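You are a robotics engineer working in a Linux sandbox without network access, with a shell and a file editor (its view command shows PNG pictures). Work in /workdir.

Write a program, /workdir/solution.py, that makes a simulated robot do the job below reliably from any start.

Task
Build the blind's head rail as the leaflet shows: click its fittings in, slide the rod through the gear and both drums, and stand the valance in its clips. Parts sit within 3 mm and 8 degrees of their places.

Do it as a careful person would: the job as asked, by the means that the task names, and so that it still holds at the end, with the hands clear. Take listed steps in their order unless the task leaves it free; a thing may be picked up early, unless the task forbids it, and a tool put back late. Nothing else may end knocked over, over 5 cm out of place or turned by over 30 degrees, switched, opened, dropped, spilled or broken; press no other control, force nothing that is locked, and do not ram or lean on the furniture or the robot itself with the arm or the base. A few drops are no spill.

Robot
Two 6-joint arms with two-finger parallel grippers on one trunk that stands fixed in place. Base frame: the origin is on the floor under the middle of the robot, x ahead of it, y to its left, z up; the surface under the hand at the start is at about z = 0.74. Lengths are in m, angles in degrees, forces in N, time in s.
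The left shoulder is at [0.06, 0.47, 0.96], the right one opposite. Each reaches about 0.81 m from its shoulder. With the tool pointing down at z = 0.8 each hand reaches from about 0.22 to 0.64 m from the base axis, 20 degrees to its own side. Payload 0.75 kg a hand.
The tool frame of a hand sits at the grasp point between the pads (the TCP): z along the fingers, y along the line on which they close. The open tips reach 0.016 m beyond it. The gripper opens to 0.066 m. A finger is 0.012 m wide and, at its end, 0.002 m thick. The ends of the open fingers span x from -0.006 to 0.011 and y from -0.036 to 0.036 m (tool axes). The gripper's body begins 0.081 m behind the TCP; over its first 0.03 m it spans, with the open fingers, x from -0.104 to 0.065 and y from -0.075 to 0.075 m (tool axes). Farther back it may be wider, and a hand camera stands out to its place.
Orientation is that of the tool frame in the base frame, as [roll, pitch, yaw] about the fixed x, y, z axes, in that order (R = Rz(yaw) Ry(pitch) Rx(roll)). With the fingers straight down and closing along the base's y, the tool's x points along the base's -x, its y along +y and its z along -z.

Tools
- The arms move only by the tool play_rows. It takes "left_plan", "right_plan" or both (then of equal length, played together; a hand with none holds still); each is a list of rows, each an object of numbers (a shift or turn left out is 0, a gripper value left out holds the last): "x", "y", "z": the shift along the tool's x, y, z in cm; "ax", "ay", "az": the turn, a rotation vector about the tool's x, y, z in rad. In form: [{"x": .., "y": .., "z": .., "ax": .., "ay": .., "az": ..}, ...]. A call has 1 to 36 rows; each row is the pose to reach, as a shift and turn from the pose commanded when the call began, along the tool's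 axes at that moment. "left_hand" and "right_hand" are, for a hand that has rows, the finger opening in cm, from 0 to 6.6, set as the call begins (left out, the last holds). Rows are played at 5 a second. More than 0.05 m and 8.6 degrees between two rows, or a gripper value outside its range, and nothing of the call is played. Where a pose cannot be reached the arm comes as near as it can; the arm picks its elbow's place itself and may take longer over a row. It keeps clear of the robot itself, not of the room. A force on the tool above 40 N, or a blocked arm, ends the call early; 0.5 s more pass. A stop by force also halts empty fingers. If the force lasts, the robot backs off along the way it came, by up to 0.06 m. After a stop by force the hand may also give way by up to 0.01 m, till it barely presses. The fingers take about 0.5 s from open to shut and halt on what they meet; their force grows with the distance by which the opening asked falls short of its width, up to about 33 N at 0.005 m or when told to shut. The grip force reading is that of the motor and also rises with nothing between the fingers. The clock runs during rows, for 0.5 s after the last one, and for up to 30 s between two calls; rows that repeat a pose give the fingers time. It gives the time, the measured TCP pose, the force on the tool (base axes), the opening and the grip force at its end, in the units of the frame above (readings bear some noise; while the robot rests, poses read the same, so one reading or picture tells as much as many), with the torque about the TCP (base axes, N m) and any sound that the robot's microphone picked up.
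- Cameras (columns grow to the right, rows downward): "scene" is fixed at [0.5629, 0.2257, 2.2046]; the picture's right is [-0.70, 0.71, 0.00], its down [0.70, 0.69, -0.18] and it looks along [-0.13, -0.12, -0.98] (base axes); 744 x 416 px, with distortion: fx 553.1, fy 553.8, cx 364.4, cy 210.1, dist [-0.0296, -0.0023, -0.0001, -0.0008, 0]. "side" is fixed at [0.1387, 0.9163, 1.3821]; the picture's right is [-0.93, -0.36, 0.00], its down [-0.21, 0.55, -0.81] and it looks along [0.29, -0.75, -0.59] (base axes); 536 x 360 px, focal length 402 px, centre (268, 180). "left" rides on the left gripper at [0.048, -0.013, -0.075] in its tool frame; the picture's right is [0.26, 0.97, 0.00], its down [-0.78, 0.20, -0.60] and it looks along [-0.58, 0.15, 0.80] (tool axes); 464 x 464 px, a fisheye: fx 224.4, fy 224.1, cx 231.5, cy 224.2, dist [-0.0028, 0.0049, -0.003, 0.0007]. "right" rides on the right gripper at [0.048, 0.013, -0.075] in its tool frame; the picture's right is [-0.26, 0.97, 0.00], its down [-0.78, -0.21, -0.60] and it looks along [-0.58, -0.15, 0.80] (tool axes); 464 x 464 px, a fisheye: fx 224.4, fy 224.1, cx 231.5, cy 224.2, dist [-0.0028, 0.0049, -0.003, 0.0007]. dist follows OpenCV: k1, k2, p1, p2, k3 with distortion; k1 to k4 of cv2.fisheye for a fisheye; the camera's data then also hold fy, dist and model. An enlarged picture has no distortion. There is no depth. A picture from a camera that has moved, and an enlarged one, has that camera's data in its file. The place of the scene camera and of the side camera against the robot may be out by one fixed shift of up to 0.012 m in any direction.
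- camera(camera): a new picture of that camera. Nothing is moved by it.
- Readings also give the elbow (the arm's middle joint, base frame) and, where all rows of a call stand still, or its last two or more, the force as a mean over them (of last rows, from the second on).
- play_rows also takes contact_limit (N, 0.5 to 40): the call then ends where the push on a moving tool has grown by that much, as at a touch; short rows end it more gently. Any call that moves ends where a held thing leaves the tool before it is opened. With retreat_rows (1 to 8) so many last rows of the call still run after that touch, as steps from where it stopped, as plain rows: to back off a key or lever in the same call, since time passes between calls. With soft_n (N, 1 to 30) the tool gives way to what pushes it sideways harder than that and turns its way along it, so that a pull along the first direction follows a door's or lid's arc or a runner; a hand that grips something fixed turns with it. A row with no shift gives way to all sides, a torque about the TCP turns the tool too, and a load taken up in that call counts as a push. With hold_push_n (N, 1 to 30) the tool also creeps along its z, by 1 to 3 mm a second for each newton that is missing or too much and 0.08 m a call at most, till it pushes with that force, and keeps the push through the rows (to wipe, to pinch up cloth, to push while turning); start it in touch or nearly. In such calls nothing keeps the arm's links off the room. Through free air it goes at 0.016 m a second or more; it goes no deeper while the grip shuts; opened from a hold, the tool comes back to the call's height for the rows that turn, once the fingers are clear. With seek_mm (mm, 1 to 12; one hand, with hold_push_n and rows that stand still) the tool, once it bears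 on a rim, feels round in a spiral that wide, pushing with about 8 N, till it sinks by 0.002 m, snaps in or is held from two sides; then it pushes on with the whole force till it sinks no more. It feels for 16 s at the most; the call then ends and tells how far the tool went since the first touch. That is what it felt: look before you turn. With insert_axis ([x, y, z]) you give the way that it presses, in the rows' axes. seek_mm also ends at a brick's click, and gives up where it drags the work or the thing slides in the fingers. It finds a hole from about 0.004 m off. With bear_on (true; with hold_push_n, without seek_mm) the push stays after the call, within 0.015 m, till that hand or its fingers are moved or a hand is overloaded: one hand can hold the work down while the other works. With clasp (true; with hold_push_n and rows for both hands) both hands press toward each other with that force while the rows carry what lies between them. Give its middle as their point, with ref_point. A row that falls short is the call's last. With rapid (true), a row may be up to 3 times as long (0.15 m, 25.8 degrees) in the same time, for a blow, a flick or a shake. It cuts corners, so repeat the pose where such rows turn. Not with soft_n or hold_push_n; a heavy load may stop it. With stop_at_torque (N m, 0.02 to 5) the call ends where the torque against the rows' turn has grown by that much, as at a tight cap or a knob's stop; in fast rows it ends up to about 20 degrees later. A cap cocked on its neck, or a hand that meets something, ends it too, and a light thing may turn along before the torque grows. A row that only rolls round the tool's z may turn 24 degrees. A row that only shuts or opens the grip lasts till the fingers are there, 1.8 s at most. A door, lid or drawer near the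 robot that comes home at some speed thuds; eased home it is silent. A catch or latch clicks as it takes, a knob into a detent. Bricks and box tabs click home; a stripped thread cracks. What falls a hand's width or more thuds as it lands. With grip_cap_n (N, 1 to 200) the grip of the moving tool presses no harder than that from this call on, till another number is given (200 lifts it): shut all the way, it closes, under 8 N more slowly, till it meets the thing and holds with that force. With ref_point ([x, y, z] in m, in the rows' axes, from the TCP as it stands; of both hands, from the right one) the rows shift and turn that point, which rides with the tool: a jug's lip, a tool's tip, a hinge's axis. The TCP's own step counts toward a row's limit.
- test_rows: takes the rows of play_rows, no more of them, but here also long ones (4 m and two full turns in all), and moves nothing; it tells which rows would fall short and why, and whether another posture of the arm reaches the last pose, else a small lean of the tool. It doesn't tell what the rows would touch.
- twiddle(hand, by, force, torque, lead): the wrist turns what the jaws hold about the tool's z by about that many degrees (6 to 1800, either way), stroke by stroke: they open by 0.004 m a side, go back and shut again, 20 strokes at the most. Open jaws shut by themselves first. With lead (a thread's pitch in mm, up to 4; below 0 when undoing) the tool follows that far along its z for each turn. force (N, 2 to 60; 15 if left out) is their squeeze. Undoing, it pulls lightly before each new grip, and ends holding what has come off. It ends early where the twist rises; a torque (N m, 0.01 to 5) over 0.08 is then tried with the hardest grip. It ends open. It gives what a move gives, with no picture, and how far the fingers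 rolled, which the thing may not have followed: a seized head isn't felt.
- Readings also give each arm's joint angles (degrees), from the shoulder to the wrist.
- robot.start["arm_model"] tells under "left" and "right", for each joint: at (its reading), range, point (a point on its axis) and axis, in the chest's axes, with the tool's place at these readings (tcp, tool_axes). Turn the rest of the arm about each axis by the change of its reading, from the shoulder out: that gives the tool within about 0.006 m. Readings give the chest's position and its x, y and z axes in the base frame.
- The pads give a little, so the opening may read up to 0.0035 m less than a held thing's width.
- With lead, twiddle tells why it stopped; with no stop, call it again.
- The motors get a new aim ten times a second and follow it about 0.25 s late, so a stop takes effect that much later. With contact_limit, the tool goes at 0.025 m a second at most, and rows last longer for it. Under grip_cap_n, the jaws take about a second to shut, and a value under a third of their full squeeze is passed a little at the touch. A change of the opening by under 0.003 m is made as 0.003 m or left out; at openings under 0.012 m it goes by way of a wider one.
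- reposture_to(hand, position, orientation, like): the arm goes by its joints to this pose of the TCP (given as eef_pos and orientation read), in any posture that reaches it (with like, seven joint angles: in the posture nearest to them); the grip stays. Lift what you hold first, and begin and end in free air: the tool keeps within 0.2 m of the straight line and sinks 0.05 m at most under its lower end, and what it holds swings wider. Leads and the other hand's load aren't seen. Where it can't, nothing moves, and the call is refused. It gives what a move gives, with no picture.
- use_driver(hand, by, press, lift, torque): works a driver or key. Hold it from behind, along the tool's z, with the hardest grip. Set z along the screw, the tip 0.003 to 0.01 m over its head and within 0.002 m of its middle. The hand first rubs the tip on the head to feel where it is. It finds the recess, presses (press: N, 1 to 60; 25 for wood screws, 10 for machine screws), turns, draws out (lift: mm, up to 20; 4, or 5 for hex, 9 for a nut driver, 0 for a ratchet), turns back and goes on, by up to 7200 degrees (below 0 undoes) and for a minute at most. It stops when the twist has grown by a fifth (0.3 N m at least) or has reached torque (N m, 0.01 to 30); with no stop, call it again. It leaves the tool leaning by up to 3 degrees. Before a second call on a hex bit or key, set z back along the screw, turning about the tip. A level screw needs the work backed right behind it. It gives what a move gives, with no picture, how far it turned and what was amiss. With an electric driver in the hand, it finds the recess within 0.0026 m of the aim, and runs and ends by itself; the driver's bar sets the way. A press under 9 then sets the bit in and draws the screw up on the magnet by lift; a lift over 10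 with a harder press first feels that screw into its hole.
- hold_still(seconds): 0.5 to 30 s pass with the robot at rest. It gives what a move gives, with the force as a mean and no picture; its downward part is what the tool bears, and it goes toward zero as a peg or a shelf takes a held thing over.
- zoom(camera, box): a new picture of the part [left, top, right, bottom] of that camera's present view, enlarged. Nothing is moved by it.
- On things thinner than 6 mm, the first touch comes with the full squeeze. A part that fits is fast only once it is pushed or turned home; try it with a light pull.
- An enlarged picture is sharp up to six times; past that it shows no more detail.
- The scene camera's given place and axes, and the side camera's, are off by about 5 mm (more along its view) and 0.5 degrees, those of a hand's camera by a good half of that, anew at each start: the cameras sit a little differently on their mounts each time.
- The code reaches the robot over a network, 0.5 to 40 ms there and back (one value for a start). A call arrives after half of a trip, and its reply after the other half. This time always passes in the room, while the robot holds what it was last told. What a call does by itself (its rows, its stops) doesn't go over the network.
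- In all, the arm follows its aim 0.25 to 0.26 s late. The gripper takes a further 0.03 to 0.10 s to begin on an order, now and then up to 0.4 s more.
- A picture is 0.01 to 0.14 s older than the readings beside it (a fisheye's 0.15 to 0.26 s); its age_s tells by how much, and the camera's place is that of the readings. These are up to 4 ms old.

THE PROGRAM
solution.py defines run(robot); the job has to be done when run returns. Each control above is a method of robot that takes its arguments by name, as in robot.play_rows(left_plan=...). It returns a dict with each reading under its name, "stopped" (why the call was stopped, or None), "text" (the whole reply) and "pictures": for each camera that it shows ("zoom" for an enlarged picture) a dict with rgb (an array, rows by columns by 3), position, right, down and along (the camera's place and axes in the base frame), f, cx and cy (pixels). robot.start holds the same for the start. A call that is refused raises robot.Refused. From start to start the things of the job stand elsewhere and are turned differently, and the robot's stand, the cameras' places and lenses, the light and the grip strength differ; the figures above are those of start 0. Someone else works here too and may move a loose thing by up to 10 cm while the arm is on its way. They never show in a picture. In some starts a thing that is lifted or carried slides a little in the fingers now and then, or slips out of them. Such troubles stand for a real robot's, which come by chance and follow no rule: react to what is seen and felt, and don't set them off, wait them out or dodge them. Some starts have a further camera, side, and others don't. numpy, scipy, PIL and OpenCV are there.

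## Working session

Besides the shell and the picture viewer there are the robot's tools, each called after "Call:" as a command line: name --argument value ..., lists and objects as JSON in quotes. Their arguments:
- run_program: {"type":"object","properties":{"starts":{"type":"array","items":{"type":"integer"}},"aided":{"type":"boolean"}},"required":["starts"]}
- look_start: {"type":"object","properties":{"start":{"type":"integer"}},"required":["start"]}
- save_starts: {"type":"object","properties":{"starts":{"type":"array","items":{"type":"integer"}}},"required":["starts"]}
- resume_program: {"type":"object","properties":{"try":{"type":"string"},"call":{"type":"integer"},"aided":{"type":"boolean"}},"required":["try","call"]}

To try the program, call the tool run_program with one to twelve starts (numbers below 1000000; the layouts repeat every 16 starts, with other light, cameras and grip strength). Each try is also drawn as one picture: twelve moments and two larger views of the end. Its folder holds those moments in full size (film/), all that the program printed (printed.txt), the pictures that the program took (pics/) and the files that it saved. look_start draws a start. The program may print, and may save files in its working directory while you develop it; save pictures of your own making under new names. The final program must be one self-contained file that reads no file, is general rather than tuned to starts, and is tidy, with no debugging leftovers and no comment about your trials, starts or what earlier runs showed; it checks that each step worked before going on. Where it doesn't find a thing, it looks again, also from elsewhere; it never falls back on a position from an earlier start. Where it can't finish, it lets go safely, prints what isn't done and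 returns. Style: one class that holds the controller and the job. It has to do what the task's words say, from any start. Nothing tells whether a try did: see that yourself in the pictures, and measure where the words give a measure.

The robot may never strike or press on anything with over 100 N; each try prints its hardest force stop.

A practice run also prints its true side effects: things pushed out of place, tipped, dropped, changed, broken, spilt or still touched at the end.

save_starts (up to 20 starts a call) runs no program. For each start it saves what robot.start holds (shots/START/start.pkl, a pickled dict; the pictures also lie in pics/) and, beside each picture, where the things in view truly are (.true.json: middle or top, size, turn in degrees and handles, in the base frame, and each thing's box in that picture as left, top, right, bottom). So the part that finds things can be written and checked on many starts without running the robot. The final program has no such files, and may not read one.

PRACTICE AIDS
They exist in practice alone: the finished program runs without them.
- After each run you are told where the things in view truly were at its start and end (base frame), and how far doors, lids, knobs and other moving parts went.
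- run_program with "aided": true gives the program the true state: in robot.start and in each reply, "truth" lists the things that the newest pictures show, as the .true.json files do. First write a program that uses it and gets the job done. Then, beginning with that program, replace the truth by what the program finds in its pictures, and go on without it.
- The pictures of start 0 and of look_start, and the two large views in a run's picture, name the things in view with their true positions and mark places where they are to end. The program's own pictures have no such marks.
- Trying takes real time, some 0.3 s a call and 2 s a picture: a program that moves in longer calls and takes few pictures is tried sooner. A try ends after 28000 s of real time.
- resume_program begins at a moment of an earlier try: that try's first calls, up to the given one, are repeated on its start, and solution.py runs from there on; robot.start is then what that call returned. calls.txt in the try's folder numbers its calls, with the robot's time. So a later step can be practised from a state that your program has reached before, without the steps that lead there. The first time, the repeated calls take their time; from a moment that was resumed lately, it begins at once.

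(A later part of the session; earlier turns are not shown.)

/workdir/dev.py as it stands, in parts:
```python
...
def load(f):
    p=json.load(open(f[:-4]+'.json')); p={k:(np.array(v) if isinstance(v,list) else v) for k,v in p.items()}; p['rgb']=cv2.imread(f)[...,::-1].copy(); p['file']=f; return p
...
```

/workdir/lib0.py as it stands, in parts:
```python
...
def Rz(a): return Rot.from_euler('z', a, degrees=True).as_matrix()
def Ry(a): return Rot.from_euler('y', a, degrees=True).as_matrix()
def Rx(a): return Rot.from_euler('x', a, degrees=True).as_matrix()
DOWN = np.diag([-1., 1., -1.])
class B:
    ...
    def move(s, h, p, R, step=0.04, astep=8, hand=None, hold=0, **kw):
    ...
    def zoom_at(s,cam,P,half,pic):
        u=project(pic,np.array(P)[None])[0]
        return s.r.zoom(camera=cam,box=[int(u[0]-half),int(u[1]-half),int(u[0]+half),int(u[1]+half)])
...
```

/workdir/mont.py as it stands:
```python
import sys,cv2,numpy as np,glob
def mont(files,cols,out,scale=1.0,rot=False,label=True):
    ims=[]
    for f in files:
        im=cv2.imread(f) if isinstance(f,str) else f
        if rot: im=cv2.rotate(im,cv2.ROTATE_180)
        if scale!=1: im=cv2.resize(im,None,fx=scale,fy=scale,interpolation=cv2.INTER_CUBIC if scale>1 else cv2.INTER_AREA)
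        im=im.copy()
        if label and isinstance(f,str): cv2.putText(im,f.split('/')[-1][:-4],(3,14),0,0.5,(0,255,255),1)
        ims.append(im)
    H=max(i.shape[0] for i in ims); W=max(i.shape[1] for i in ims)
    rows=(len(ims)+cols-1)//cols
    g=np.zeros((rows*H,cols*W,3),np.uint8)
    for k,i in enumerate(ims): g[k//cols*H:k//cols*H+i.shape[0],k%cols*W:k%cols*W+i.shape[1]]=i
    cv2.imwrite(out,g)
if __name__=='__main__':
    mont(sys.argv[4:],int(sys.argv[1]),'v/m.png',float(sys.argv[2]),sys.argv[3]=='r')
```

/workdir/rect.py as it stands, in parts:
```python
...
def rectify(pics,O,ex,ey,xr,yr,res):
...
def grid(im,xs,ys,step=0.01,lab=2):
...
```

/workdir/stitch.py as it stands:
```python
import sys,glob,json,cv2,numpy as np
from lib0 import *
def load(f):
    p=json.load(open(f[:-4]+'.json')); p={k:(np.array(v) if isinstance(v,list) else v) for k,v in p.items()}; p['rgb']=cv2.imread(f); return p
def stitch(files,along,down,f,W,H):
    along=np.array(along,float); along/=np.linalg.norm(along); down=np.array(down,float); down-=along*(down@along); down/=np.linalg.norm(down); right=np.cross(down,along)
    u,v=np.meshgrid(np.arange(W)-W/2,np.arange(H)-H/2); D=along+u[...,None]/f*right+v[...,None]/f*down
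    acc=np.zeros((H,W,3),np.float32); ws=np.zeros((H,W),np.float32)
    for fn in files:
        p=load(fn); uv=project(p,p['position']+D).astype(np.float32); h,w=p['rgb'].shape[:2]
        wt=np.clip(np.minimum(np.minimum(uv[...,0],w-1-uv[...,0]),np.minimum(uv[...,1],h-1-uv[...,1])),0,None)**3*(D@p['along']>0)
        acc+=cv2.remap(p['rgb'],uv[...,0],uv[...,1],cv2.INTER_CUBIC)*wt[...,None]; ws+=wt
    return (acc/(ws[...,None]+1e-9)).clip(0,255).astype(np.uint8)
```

View /workdir/v/m.png

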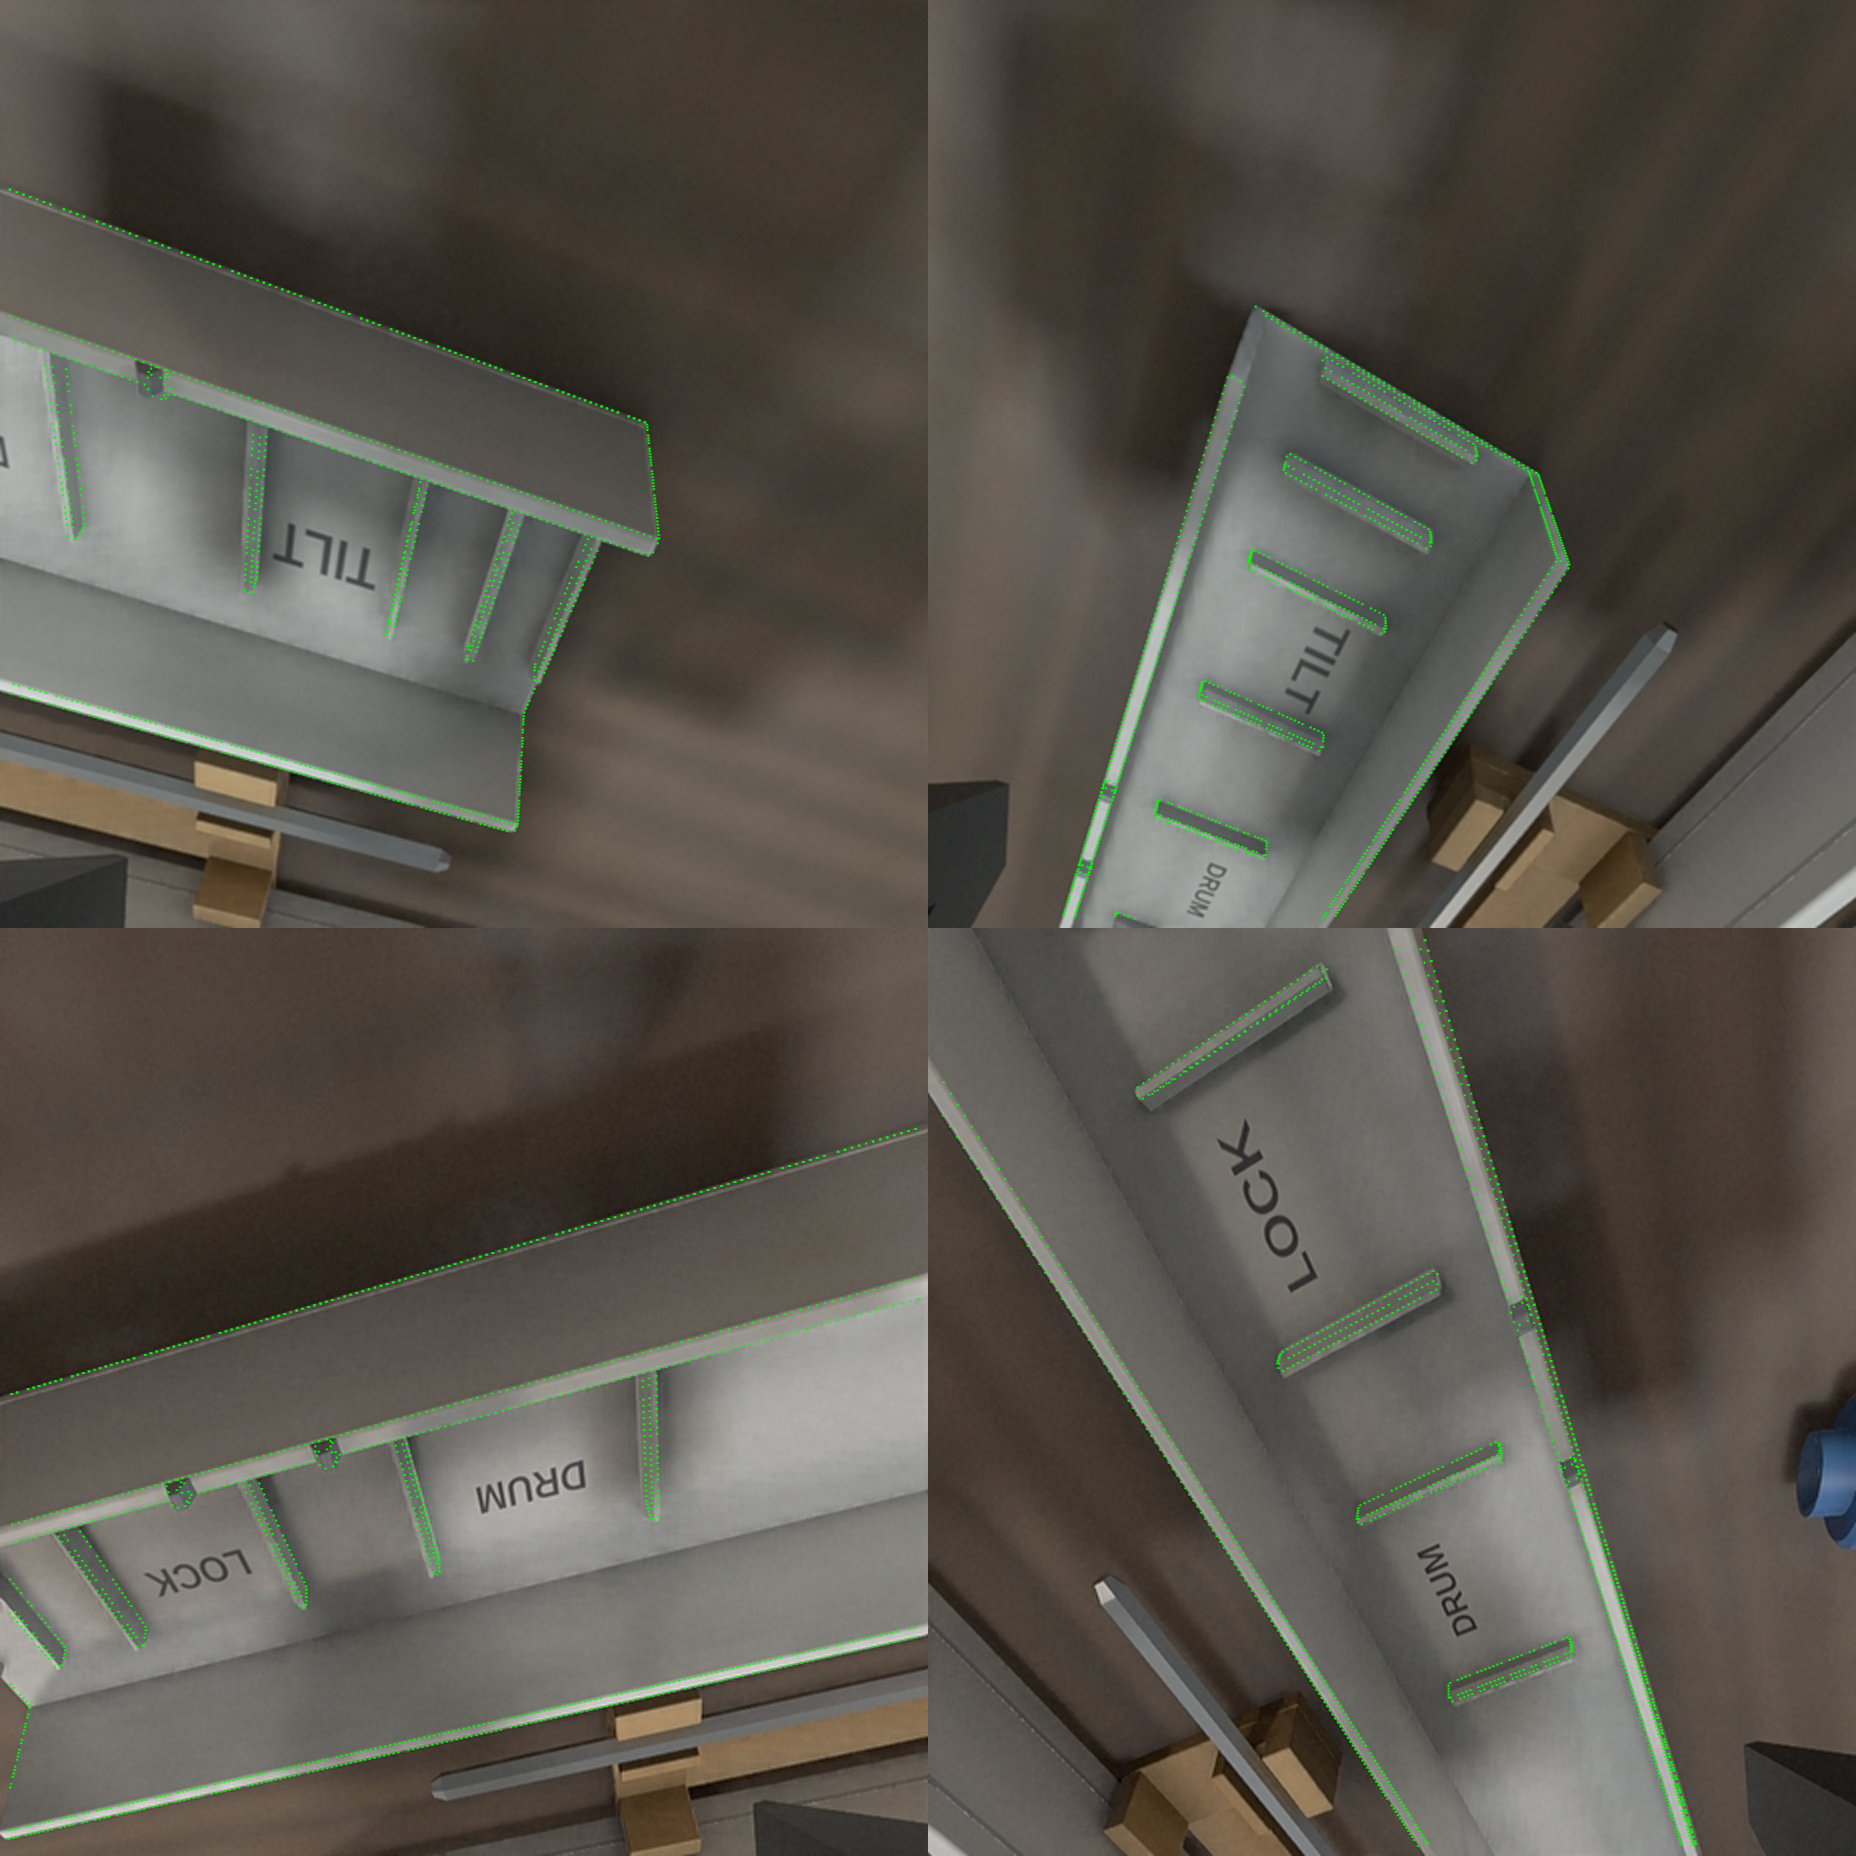

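```bash
cd /workdir; cat lib0.py > solution.py; cat >> solution.py <<'E'
import time,os,pickle
def slim(r): return {k:v for k,v in r.items() if k not in('pictures','truth')}
def run(robot):
    b=B(robot)
    T={t['name']:t for t in robot.start['truth']}
    c=np.array(T['head rail']['centre']); c[2]=0.74
    S={'left':np.array([0.06,0.47,0.96]),'right':np.array([0.06,-0.47,0.96])}
    park={'left':[0.3,0.6,1.05],'right':[0.25,-0.5,1.0]}
    b.move('right',park['right'],DOWN); b.move('left',park['left'],DOWN)
    log=[]
    def close(h,P,R,half,name,d=0.06,x=0.03):
        P=np.array(P); p=P-R@np.array([x,0,d])
        b.move(h,[p[0],p[1],0.9],R); b.move(h,p,R,hold=3)
        pic=robot.camera(camera=h)['pictures'][h]
        z=b.zoom_at(h,P,half,pic)['pictures']['zoom']
        log.append((name,h,slim(b.last),pic,z))
        b.move(h,[p[0],p[1],0.9],R)
    if abs(c[1]-0.11)<0.002 and c[0]>0.5:
        for yaw,pitch in ((0,0),(0,-20),(-90,-10),(-45,-30),(70,0)):
            R=Rz(yaw)@Ry(pitch)@DOWN
            close('left',c+[0,0.2,0.005],R,42,'rib',d=0.085)
        for yaw,pitch in ((0,0),(0,-35),(-80,-20)):
            R=Rz(yaw)@Ry(pitch)@DOWN
            close('left',c+[-0.027,0.14,0.04],R,40,'nub')
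        v=np.array(T['tilt rod']['centre'])
        for yaw,pitch in ((0,0),(0,-25),(-80,-25),(-50,-25)):
            R=Rz(yaw)@Ry(pitch)@DOWN
            close('left',v+[0.015,0.13,0],R,75,'rest',d=0.08)
        for yaw,pitch in ((0,0),(-30,-30),(-90,-30),(60,-30),(120,-10)):
            R=Rz(yaw)@Ry(pitch)@DOWN
            close('left',[0.315,0.088,0.748],R,50,'clip',d=0.07,x=0.04 if pitch==0 else 0.02)
        for yaw,pitch in ((0,0),(0,-30),(-80,-25),(80,-25)):
            R=Rz(yaw)@Ry(pitch)@DOWN
            close('left',[0.38,0.18,0.748],R,130,'board',d=0.1)
        for name,P in (('drum',[0.318,0.22,0.753]),('gear',[0.423,0.43,0.753]),('cradle',[0.508,0.479,0.757])):
            for yaw,pitch in ((10,-40),(-85,-40),(95,-30)):
                close('left',P,Rz(yaw)@Ry(pitch)@DOWN,62,name,d=0.065,x=0.01)
        b.move('left',park['left'],DOWN)
        for name,P in (('cover',[0.406,-0.225,0.75]),('lock',[0.546,-0.302,0.756])):
            for yaw,pitch in ((0,-45),(80,-45),(40,-45)):
                close('right',P,Rz(yaw)@Ry(pitch)@DOWN,62,name,d=0.065,x=0.01)
    else:
        rng=np.random.default_rng(int(c[1]*1000))
        for h in ('left','right'):
            n=0
            while n<(26 if h=='left' else 16):
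                yaw=rng.choice([0,90,-90,-45,45])+rng.uniform(-15,15); pitch=rng.choice([0,0,-20,-40,20])
                R=Rz(yaw)@Ry(pitch)@Rx(rng.uniform(-12,12))@DOWN
                P=c+[rng.uniform(-0.03,0.02),rng.uniform(-0.22,0.22),0.02]
                p=P-R@np.array([0,0,rng.uniform(0.08,0.13)]); p[2]=max(p[2],0.86)
                if np.linalg.norm(p-0.2*R[:,2]-S[h])>0.59: 
                    if rng.random()<0.002: n+=1
                    continue
                n+=1
                b.move(h,p,R,hold=3)
                log.append(('far',h,slim(b.last),robot.camera(camera=h)['pictures'][h],b.cmd[h]))
                if n%6==0:
                    for k in range(6):
                        p=p+rng.normal(size=3)*0.002
                        b.move(h,p,R,hold=2)
                        log.append(('near',h,slim(b.last),robot.camera(camera=h)['pictures'][h],b.cmd[h]))
            b.move(h,park[h],DOWN)
    pickle.dump((robot.start,log),open('log.pkl','wb'))
E
```

```text
(no output)
```

Call:
run_program --starts '[0,1,3,9,20]' --aided true

```text
start 0: the program crashed; ended at 89 s after 86 calls; force stops 0; side effects: none; picture: runs/010_start0/film.png
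truly, at the start (base frame, m): head rail middle [0.52, 0.11, 0.761], turned -90.0 degrees; ladder drum middle [0.374, -0.014, 0.753], turned 166.0 degrees; ladder drum middle [0.318, 0.22, 0.753], turned -87.0 degrees; tilt rod middle [0.59, 0.122, 0.759], turned -87.0 degrees; valance middle [0.633, 0.124, 0.772], turned -87.0 degrees; tilt gear middle [0.423, 0.43, 0.753], turned -68.0 degrees; cord lock middle [0.546, -0.302, 0.756], turned -121.0 degrees; drum cradle middle [0.508, 0.479, 0.757], turned 2.0 degrees; drum cover middle [0.388, -0.107, 0.75], turned -49.0 degrees; end plate middle [0.493, -0.199, 0.745], turned 130.0 degrees; drum cradle middle [0.412, 0.539, 0.757], turned -33.0 degrees; drum cover middle [0.406, -0.225, 0.75], turned 82.0 degrees; end plate middle [0.307, -0.063, 0.745], turned 61.0 degrees; valance clip middle [0.43, 0.279, 0.751], turned 1.0 degrees; valance clip middle [0.448, 0.006, 0.748], turned -170.0 degrees; valance clip middle [0.315, 0.088, 0.748], turned -75.0 degrees
truly, at the end (base frame, m): head rail middle [0.52, 0.11, 0.761], turned -90.0 degrees; ladder drum middle [0.374, -0.014, 0.753], turned 166.0 degrees; ladder drum middle [0.318, 0.22, 0.753], turned -87.0 degrees; tilt rod middle [0.59, 0.122, 0.759], turned -87.0 degrees; valance middle [0.633, 0.124, 0.772], turned -87.0 degrees; tilt gear middle [0.423, 0.43, 0.753], turned -68.0 degrees; cord lock middle [0.546, -0.302, 0.756], turned -121.0 degrees; drum cradle middle [0.508, 0.479, 0.757], turned 2.0 degrees; drum cover middle [0.388, -0.107, 0.75], turned -49.0 degrees; end plate middle [0.493, -0.199, 0.745], turned 130.0 degrees; drum cradle middle [0.412, 0.539, 0.757], turned -33.0 degrees; drum cover middle [0.406, -0.225, 0.75], turned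 82.0 degrees; end plate middle [0.307, -0.063, 0.745], turned 61.0 degrees; valance clip middle [0.43, 0.279, 0.751], turned 1.0 degrees; valance clip middle [0.448, 0.006, 0.748], turned -170.0 degrees; valance clip middle [0.315, 0.088, 0.748], turned -75.0 degrees
Traceback (most recent call last):
  File "solution.py", line 71, in run
    close('left',[0.315,0.088,0.748],R,50,'clip',d=0.07,x=0.04 if pitch==0 else 0.02)
    ~~~~~^^^^^^^^^^^^^^^^^^^^^^^^^^^^^^^^^^^^^^^^^^^^^^^^^^^^^^^^^^^^^^^^^^^^^^^^^^^^
  File "solution.py", line 55, in close
    z=b.zoom_at(h,P,half,pic)['pictures']['zoom']
      ~~~~~~~~~^^^^^^^^^^^^^^
  File "solution.py", line 30, in zoom_at
    return s.r.zoom(camera=cam,box=[int(u[0]-half),int(u[1]-half),int(u[0]+half),int(u[1]+half)])
           ~~~~~~~~^^^^^^^^^^^^^^^^^^^^^^^^^^^^^^^^^^^^^^^^^^^^^^^^^^^^^^^^^^^^^^^^^^^^^^^^^^^^^^
Refused: -14 is not a number from 0 to 464

start 1: the program ran to its end; ended at 168 s after 160 calls; force stops 0; side effects: none; picture: runs/010_start1/film.png
truly, at the start (base frame, m): head rail middle [0.432, 0.08, 0.761], turned -90.0 degrees; ladder drum middle [0.267, 0.5, 0.753], turned 69.0 degrees; ladder drum middle [0.345, -0.011, 0.753], turned 161.0 degrees; tilt rod middle [0.493, 0.119, 0.759], turned -90.0 degrees; valance middle [0.536, 0.119, 0.772], turned -90.0 degrees; tilt gear middle [0.341, 0.539, 0.753], turned 69.0 degrees; cord lock middle [0.265, -0.087, 0.756], turned -141.0 degrees; drum cradle middle [0.539, 0.409, 0.757], turned -53.0 degrees; drum cover middle [0.368, -0.186, 0.75], turned -90.0 degrees; end plate middle [0.277, -0.297, 0.745], turned 101.0 degrees; drum cradle middle [0.222, 0.652, 0.757], turned 105.0 degrees; drum cover middle [0.433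, -0.207, 0.75], turned 106.0 degrees; end plate middle [0.583, -0.188, 0.745], turned 9.0 degrees; valance clip middle [0.21, 0.101, 0.748], turned -105.0 degrees; valance clip middle [0.568, -0.074, 0.748], turned 16.0 degrees; valance clip middle [0.243, 0.36, 0.748], turned 126.0 degrees
truly, at the end (base frame, m): head rail middle [0.432, 0.08, 0.761], turned -90.0 degrees; ladder drum middle [0.267, 0.5, 0.753], turned 69.0 degrees; ladder drum middle [0.345, -0.011, 0.753], turned 161.0 degrees; tilt rod middle [0.493, 0.119, 0.759], turned -90.0 degrees; valance middle [0.536, 0.119, 0.772], turned -90.0 degrees; tilt gear middle [0.341, 0.539, 0.753], turned 69.0 degrees; cord lock middle [0.265, -0.087, 0.756], turned -141.0 degrees; drum cradle middle [0.539, 0.409, 0.757], turned -53.0 degrees; drum cover middle [0.368, -0.186, 0.75], turned -90.0 degrees; end plate middle [0.277, -0.297, 0.745], turned 101.0 degrees; drum cradle middle [0.222, 0.652, 0.757], turned 105.0 degrees; drum cover middle [0.433, -0.207, 0.75], turned 106.0 degrees; end plate middle [0.583, -0.188, 0.745], turned 9.0 degrees; valance clip middle [0.204, 0.102, 0.748], turned -109.0 degrees; valance clip middle [0.568, -0.074, 0.748], turned 16.0 degrees; valance clip middle [0.237, 0.372, 0.748], turned 158.0 degrees

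start 3: the program ran to its end; ended at 142 s after 160 calls; force stops 0; side effects: none; picture: runs/010_start3/film.png
truly, at the start (base frame, m): head rail middle [0.42, 0.06, 0.761], turned -90.0 degrees; ladder drum middle [0.214, 0.336, 0.753], turned 1.0 degrees; ladder drum middle [0.228, 0.199, 0.753], turned -100.0 degrees; tilt rod middle [0.478, 0.06, 0.759], turned -90.0 degrees; valance middle [0.521, 0.061, 0.772], turned -90.0 degrees; tilt gear middle [0.523, 0.439, 0.753], turned -3.0 degrees; cord lock middle [0.328, -0.071, 0.756], turned -21.0 degrees; drum cradle middle [0.404, 0.565, 0.757], turned 120.0 degrees; drum cover middle [0.407, -0.23, 0.75], turned -102.0 degrees; end plate middle [0.583, -0.171, 0.745], turned 156.0 degrees; drum cradle middle [0.282, 0.356, 0.757], turned -151.0 degrees; drum cover middle [0.208, -0.12, 0.75], turned 170.0 degrees; end plate middle [0.263, -0.229, 0.745], turned -150.0 degrees; valance clip middle [0.245, 0.057, 0.753], turned -163.0 degrees; valance clip middle [0.33, -0.148, 0.748], turned 40.0 degrees; valance clip middle [0.348, 0.158, 0.748], turned -57.0 degrees
truly, at the end (base frame, m): head rail middle [0.42, 0.06, 0.761], turned -90.0 degrees; ladder drum middle [0.214, 0.336, 0.753], turned 1.0 degrees; ladder drum middle [0.228, 0.199, 0.753], turned -100.0 degrees; tilt rod middle [0.478, 0.06, 0.759], turned -90.0 degrees; valance middle [0.521, 0.061, 0.772], turned -90.0 degrees; tilt gear middle [0.523, 0.439, 0.753], turned -3.0 degrees; cord lock middle [0.328, -0.071, 0.756], turned -21.0 degrees; drum cradle middle [0.404, 0.565, 0.757], turned 120.0 degrees; drum cover middle [0.407, -0.23, 0.75], turned -102.0 degrees; end plate middle [0.583, -0.171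, 0.745], turned 156.0 degrees; drum cradle middle [0.282, 0.356, 0.757], turned -151.0 degrees; drum cover middle [0.208, -0.12, 0.75], turned 170.0 degrees; end plate middle [0.263, -0.229, 0.745], turned -150.0 degrees; valance clip middle [0.245, 0.057, 0.753], turned -163.0 degrees; valance clip middle [0.33, -0.148, 0.748], turned 40.0 degrees; valance clip middle [0.348, 0.158, 0.748], turned -57.0 degrees

start 9: the program ran to its end; ended at 170 s after 160 calls; force stops 2, the hardest at 40 N; side effects: none; picture: runs/010_start9/film.png
truly, at the start (base frame, m): head rail middle [0.42, 0.11, 0.761], turned -90.0 degrees; ladder drum middle [0.217, 0.189, 0.753], turned -3.0 degrees; ladder drum middle [0.347, 0.081, 0.753], turned 128.0 degrees; tilt rod middle [0.497, 0.158, 0.759], turned -89.0 degrees; valance middle [0.54, 0.158, 0.772], turned -89.0 degrees; tilt gear middle [0.276, 0.386, 0.753], turned 0.0 degrees; cord lock middle [0.302, -0.23, 0.756], turned -47.0 degrees; drum cradle middle [0.389, 0.41, 0.757], turned 128.0 degrees; drum cover middle [0.31, -0.02, 0.75], turned 84.0 degrees; end plate middle [0.456, -0.314, 0.745], turned 157.0 degrees; drum cradle middle [0.572, 0.424, 0.757], turned -93.0 degrees; drum cover middle [0.438, -0.202, 0.75], turned -175.0 degrees; end plate middle [0.499, -0.135, 0.745], turned 8.0 degrees; valance clip middle [0.316, 0.28, 0.752], turned -15.0 degrees; valance clip middle [0.217, -0.025, 0.748], turned 172.0 degrees; valance clip middle [0.332, -0.113, 0.748], turned -150.0 degrees
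truly, at the end (base frame, m): head rail middle [0.42, 0.11, 0.761], turned -90.0 degrees; ladder drum middle [0.217, 0.189, 0.753], turned -3.0 degrees; ladder drum middle [0.347, 0.081, 0.753], turned 128.0 degrees; tilt rod middle [0.497, 0.158, 0.759], turned -89.0 degrees; valance middle [0.54, 0.158, 0.772], turned -89.0 degrees; tilt gear middle [0.276, 0.386, 0.753], turned 0.0 degrees; cord lock middle [0.302, -0.23, 0.756], turned -47.0 degrees; drum cradle middle [0.389, 0.41, 0.757], turned 128.0 degrees; drum cover middle [0.31, -0.02, 0.75], turned 84.0 degrees; end plate middle [0.456, -0.314, 0.745], turned 157.0 degrees; drum cradle middle [0.572, 0.424, 0.757], turned -93.0 degrees; drum cover middle [0.438, -0.202, 0.75], turned -175.0 degrees; end plate middle [0.499, -0.135, 0.745], turned 8.0 degrees; valance clip middle [0.316, 0.28, 0.752], turned -15.0 degrees; valance clip middle [0.217, -0.025, 0.748], turned 172.0 degrees; valance clip middle [0.332, -0.113, 0.748], turned -150.0 degrees

start 20: the program ran to its end; ended at 170 s after 158 calls; force stops 0; side effects: none; picture: runs/010_start20/film.png
truly, at the start (base frame, m): head rail middle [0.52, 0.16, 0.761], turned -90.0 degrees; ladder drum middle [0.445, 0.114, 0.753], turned 165.0 degrees; ladder drum middle [0.354, 0.373, 0.759], turned -63.0 degrees; tilt rod middle [0.589, 0.171, 0.759], turned -89.0 degrees; valance middle [0.632, 0.172, 0.772], turned -89.0 degrees; tilt gear middle [0.358, 0.513, 0.753], turned -139.0 degrees; cord lock middle [0.587, -0.107, 0.756], turned 169.0 degrees; drum cradle middle [0.462, 0.497, 0.757], turned -29.0 degrees; drum cover middle [0.426, -0.022, 0.75], turned -113.0 degrees; end plate middle [0.422,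 -0.102, 0.745], turned -8.0 degrees; drum cradle middle [0.454, 0.231, 0.757], turned 176.0 degrees; drum cover middle [0.387, -0.175, 0.75], turned 53.0 degrees; end plate middle [0.511, -0.221, 0.745], turned -6.0 degrees; valance clip middle [0.338, 0.319, 0.751], turned -177.0 degrees; valance clip middle [0.292, 0.372, 0.748], turned 26.0 degrees; valance clip middle [0.312, 0.146, 0.748], turned 39.0 degrees
truly, at the end (base frame, m): head rail middle [0.52, 0.16, 0.761], turned -90.0 degrees; ladder drum middle [0.445, 0.114, 0.753], turned 165.0 degrees; ladder drum middle [0.354, 0.373, 0.759], turned -63.0 degrees; tilt rod middle [0.589, 0.171, 0.759], turned -89.0 degrees; valance middle [0.632, 0.172, 0.772], turned -89.0 degrees; tilt gear middle [0.358, 0.513, 0.753], turned -139.0 degrees; cord lock middle [0.587, -0.107, 0.756], turned 169.0 degrees; drum cradle middle [0.462, 0.497, 0.757], turned -29.0 degrees; drum cover middle [0.426, -0.022, 0.75], turned -113.0 degrees; end plate middle [0.422, -0.102, 0.745], turned -8.0 degrees; drum cradle middle [0.454, 0.231, 0.757], turned 176.0 degrees; drum cover middle [0.387, -0.175, 0.75], turned 53.0 degrees; end plate middle [0.511, -0.221, 0.745], turned -6.0 degrees; valance clip middle [0.338, 0.319, 0.751], turned -177.0 degrees; valance clip middle [0.292, 0.372, 0.748], turned 26.0 degrees; valance clip middle [0.312, 0.146, 0.748], turned 39.0 degrees
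```

```bash
cd /workdir; d=$(ls -d runs/*start0 | tail -1); echo $d; python3 mont.py 4 1 r $(ls $d/pics/0*zoom.png | head -17 | sed '5d')
```

```text
runs/010_start0
```

View /workdir/v/m.png

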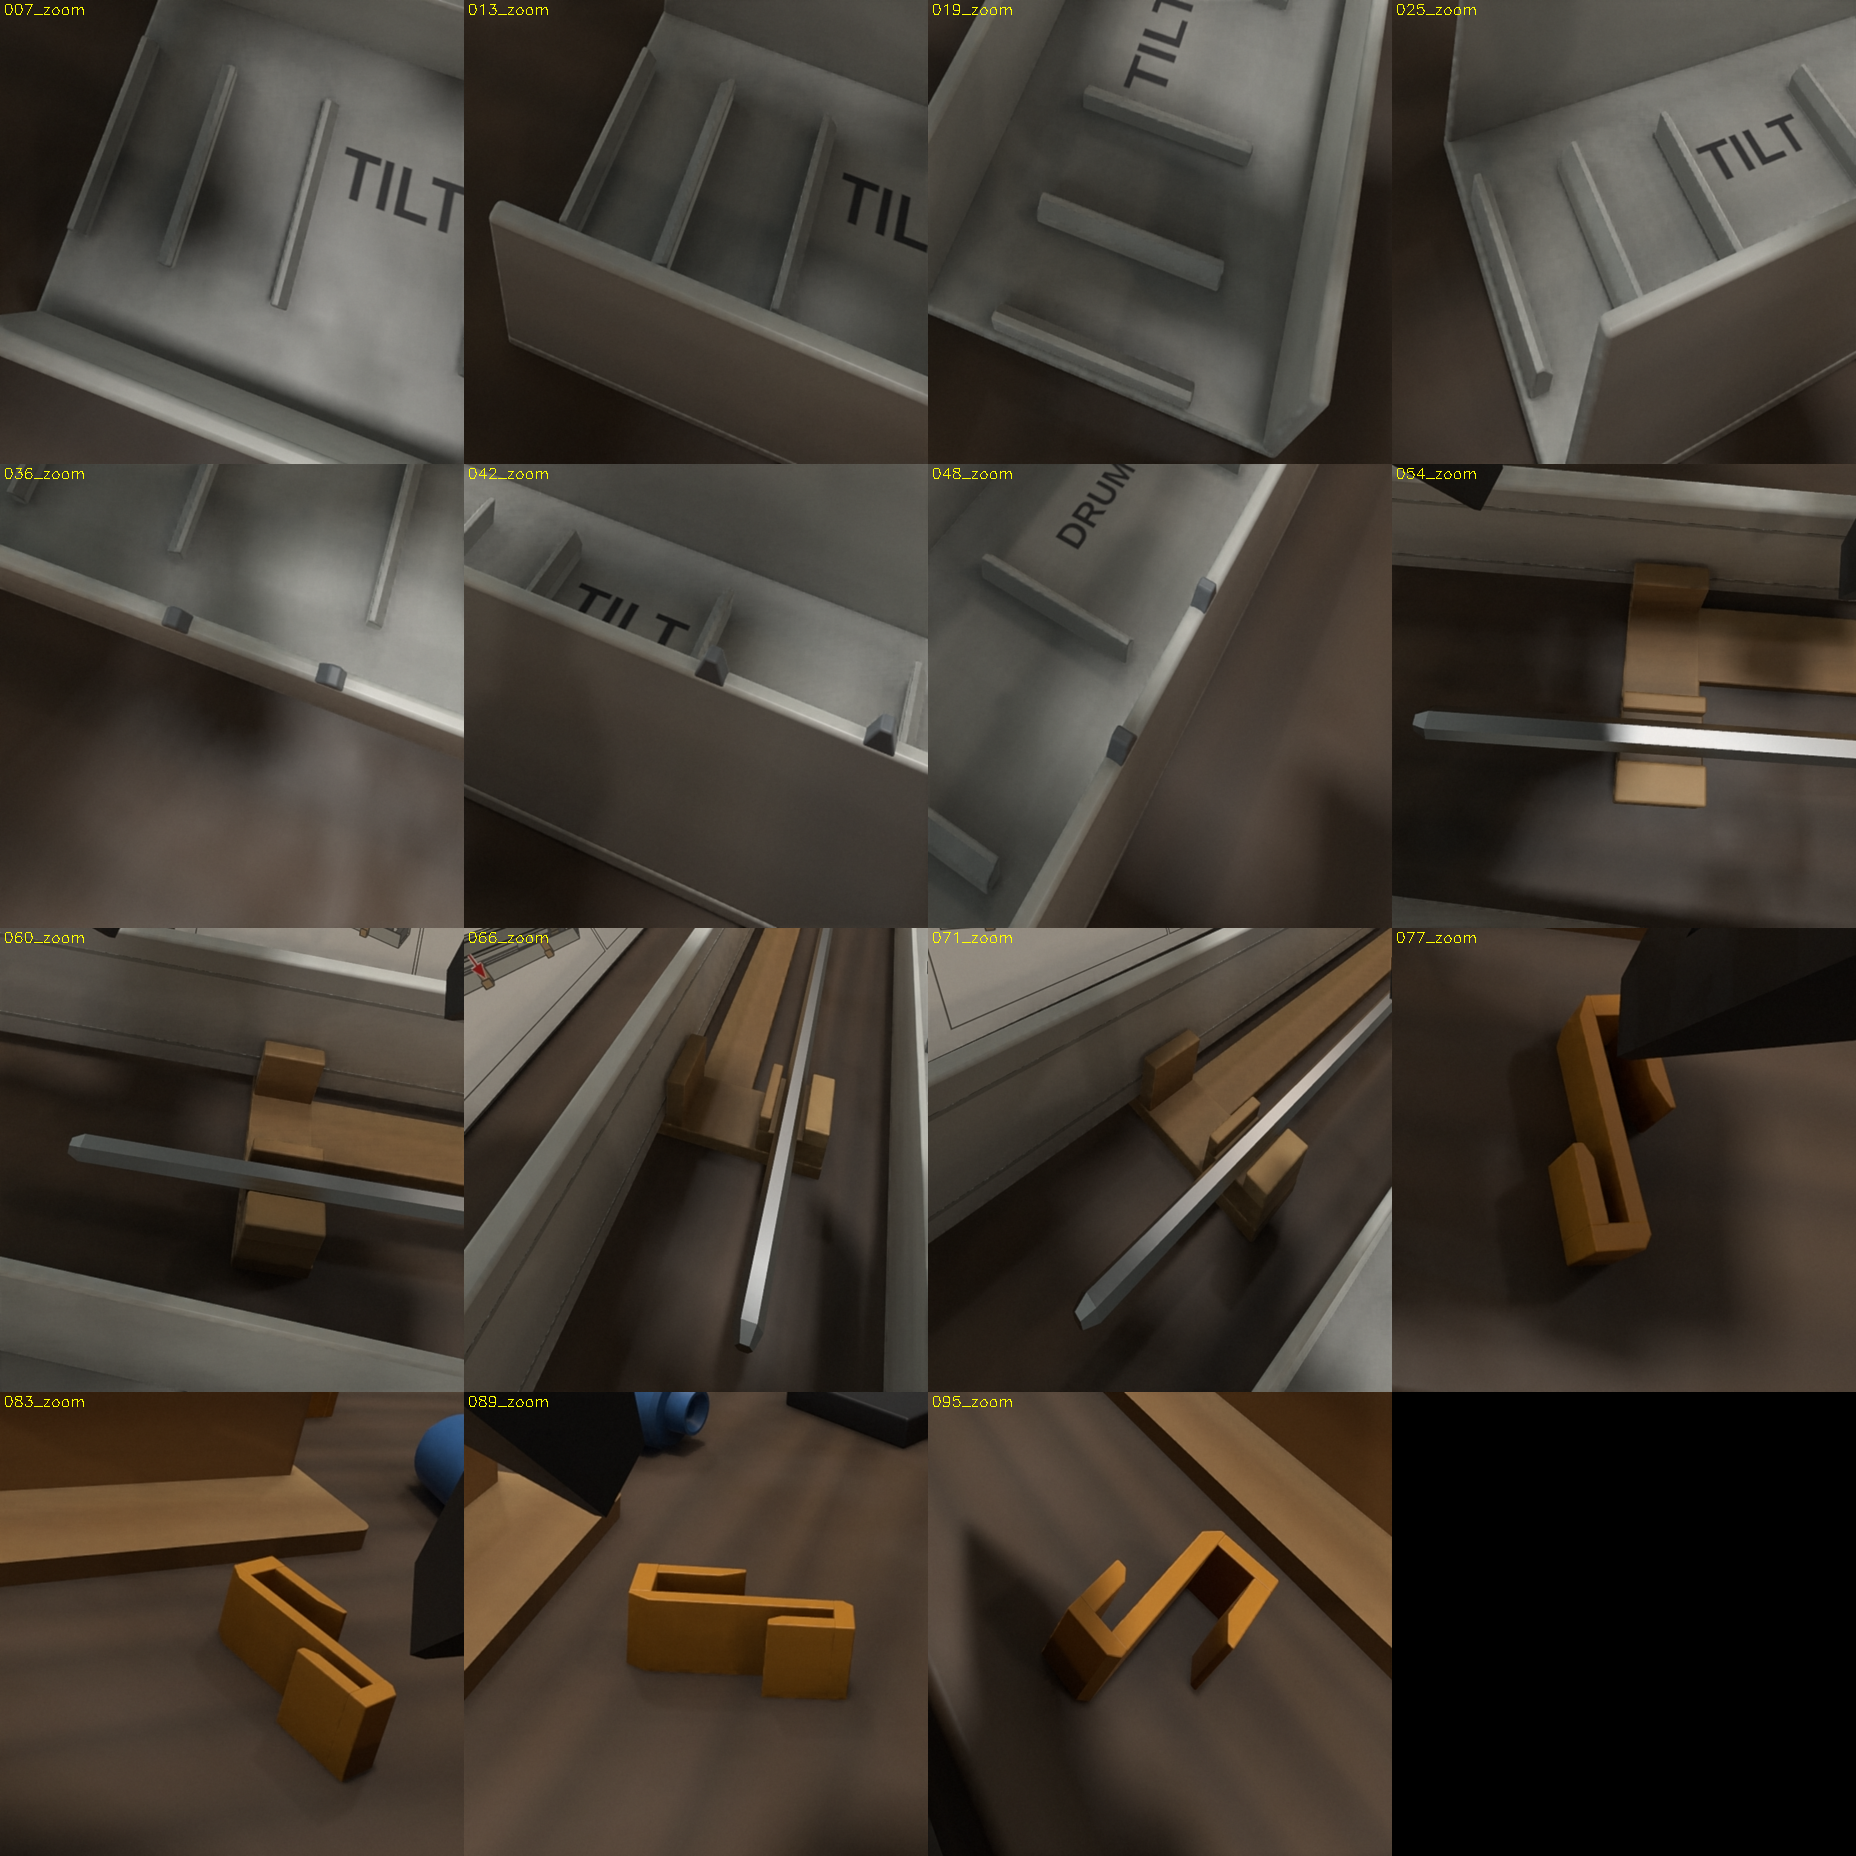

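```bash
cd /workdir; cat > t3.py <<'E'
from rect import *
out=[]
for n in ('077','083','089','095'):
    p=load(f'runs/010_start0/pics/{n}_zoom.png'); a=np.radians(-75)
    im,xs,ys=rectify([p],[0.315,0.088,0.756],[np.cos(a),np.sin(a),0],[-np.sin(a),np.cos(a),0],(-0.04,0.04),(-0.04,0.04),0.0001)
    out.append(grid((255*(im/255)**0.6).astype(np.uint8),xs,ys,0.005,2))
cv2.imwrite('v/m.png',np.vstack([np.hstack(out[:2]),np.hstack(out[2:])]))
E
python3 t3.py; cat runs/010_start9/calls.txt | grep -i -v "play_rows$\|camera$" | head
```

```text
(no output)
```

View /workdir/v/m.png

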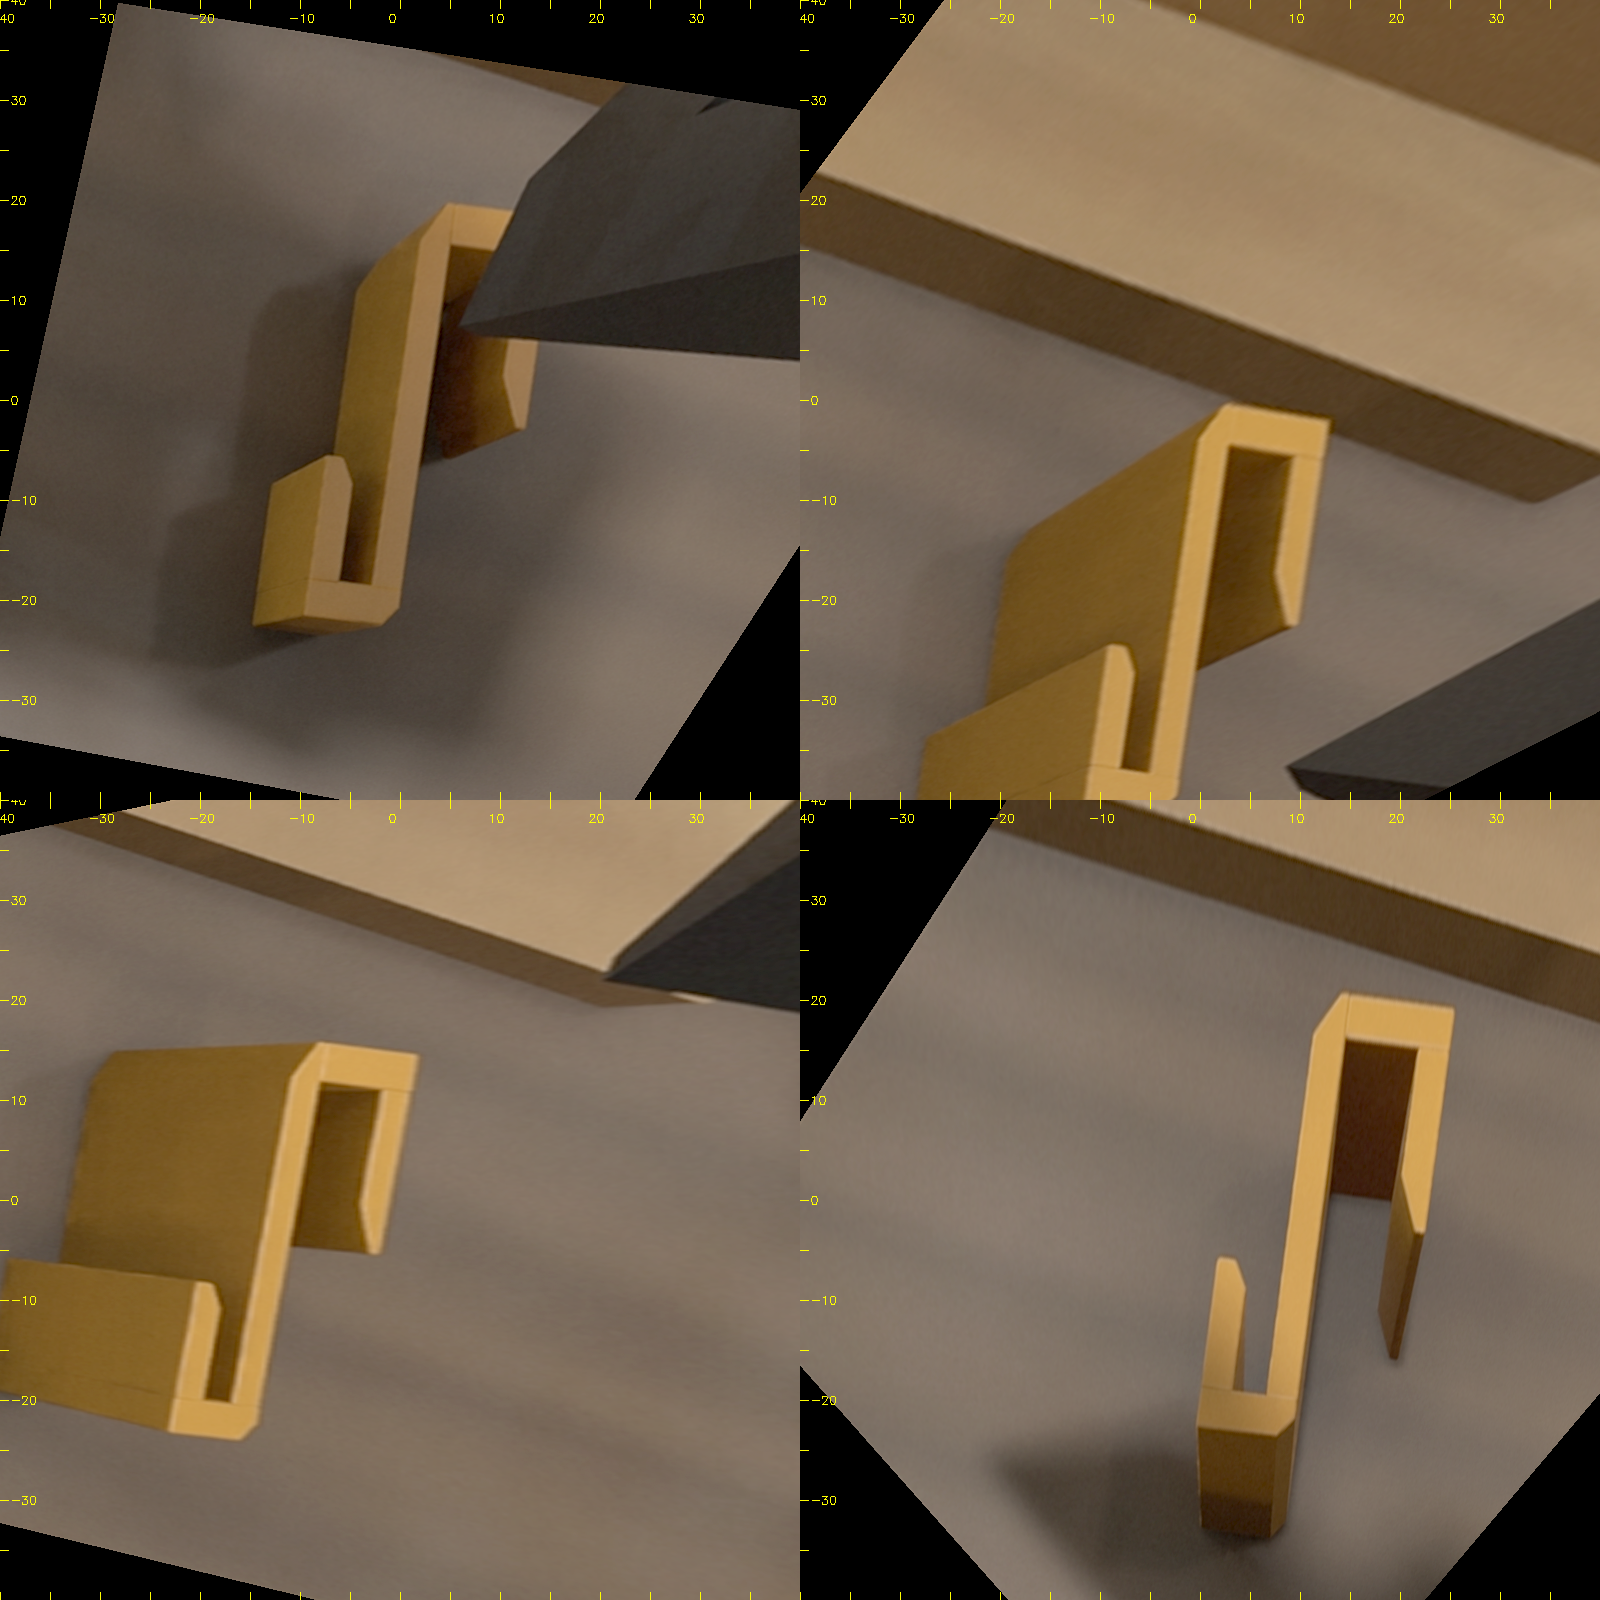

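```bash
cd /workdir; python3 - <<'E'
s=open('solution.py').read()
s=s.replace("return s.r.zoom(camera=cam,box=","u=np.clip(u,half+1,463-half); return s.r.zoom(camera=cam,box=")
a=s.index("        for yaw,pitch in ((0,0),(0,-20),(-90,-10)"); b=s.index("        for yaw,pitch in ((0,0),(0,-30),(-80,-25),(80,-25))")
s=s[:a]+s[b:]
s=s.replace("d=0.1)","d=0.1,x=0.0)").replace("[0.38,0.18,0.748],R,130","[0.38,0.18,0.748],R,150")
open('solution.py','w').write(s)
E
```

```text
(no output)
```

Call:
run_program --starts '[0]' --aided true

```text
start 0: the program ran to its end; ended at 97 s after 98 calls; force stops 0; side effects: none; picture: runs/011_start0/film.png
truly, at the start (base frame, m): head rail middle [0.52, 0.11, 0.761], turned -90.0 degrees; ladder drum middle [0.374, -0.014, 0.753], turned 166.0 degrees; ladder drum middle [0.318, 0.22, 0.753], turned -87.0 degrees; tilt rod middle [0.59, 0.122, 0.759], turned -87.0 degrees; valance middle [0.633, 0.124, 0.772], turned -87.0 degrees; tilt gear middle [0.423, 0.43, 0.753], turned -68.0 degrees; cord lock middle [0.546, -0.302, 0.756], turned -121.0 degrees; drum cradle middle [0.508, 0.479, 0.757], turned 2.0 degrees; drum cover middle [0.388, -0.107, 0.75], turned -49.0 degrees; end plate middle [0.493, -0.199, 0.745], turned 130.0 degrees; drum cradle middle [0.412, 0.539, 0.757], turned -33.0 degrees; drum cover middle [0.406, -0.225, 0.75], turned 82.0 degrees; end plate middle [0.307, -0.063, 0.745], turned 61.0 degrees; valance clip middle [0.43, 0.279, 0.751], turned 1.0 degrees; valance clip middle [0.448, 0.006, 0.748], turned -170.0 degrees; valance clip middle [0.315, 0.088, 0.748], turned -75.0 degrees
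truly, at the end (base frame, m): head rail middle [0.52, 0.11, 0.761], turned -90.0 degrees; ladder drum middle [0.374, -0.014, 0.753], turned 166.0 degrees; ladder drum middle [0.318, 0.22, 0.753], turned -87.0 degrees; tilt rod middle [0.59, 0.122, 0.759], turned -87.0 degrees; valance middle [0.633, 0.124, 0.772], turned -87.0 degrees; tilt gear middle [0.423, 0.43, 0.753], turned -68.0 degrees; cord lock middle [0.546, -0.302, 0.756], turned -121.0 degrees; drum cradle middle [0.508, 0.479, 0.757], turned 2.0 degrees; drum cover middle [0.388, -0.107, 0.75], turned -49.0 degrees; end plate middle [0.493, -0.199, 0.745], turned 130.0 degrees; drum cradle middle [0.412, 0.539, 0.757], turned -33.0 degrees; drum cover middle [0.406, -0.225, 0.75], turned 82.0 degrees; end plate middle [0.307, -0.063, 0.745], turned 61.0 degrees; valance clip middle [0.43, 0.279, 0.751], turned 1.0 degrees; valance clip middle [0.448, 0.006, 0.748], turned -170.0 degrees; valance clip middle [0.315, 0.088, 0.748], turned -75.0 degrees
```

```bash
cd /workdir; d=$(ls -d runs/*start0 | tail -1); echo $d; python3 mont.py 5 0.8 r $(ls $d/pics/0*zoom.png $d/pics/1*zoom.png)
```

```text
runs/011_start0
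```

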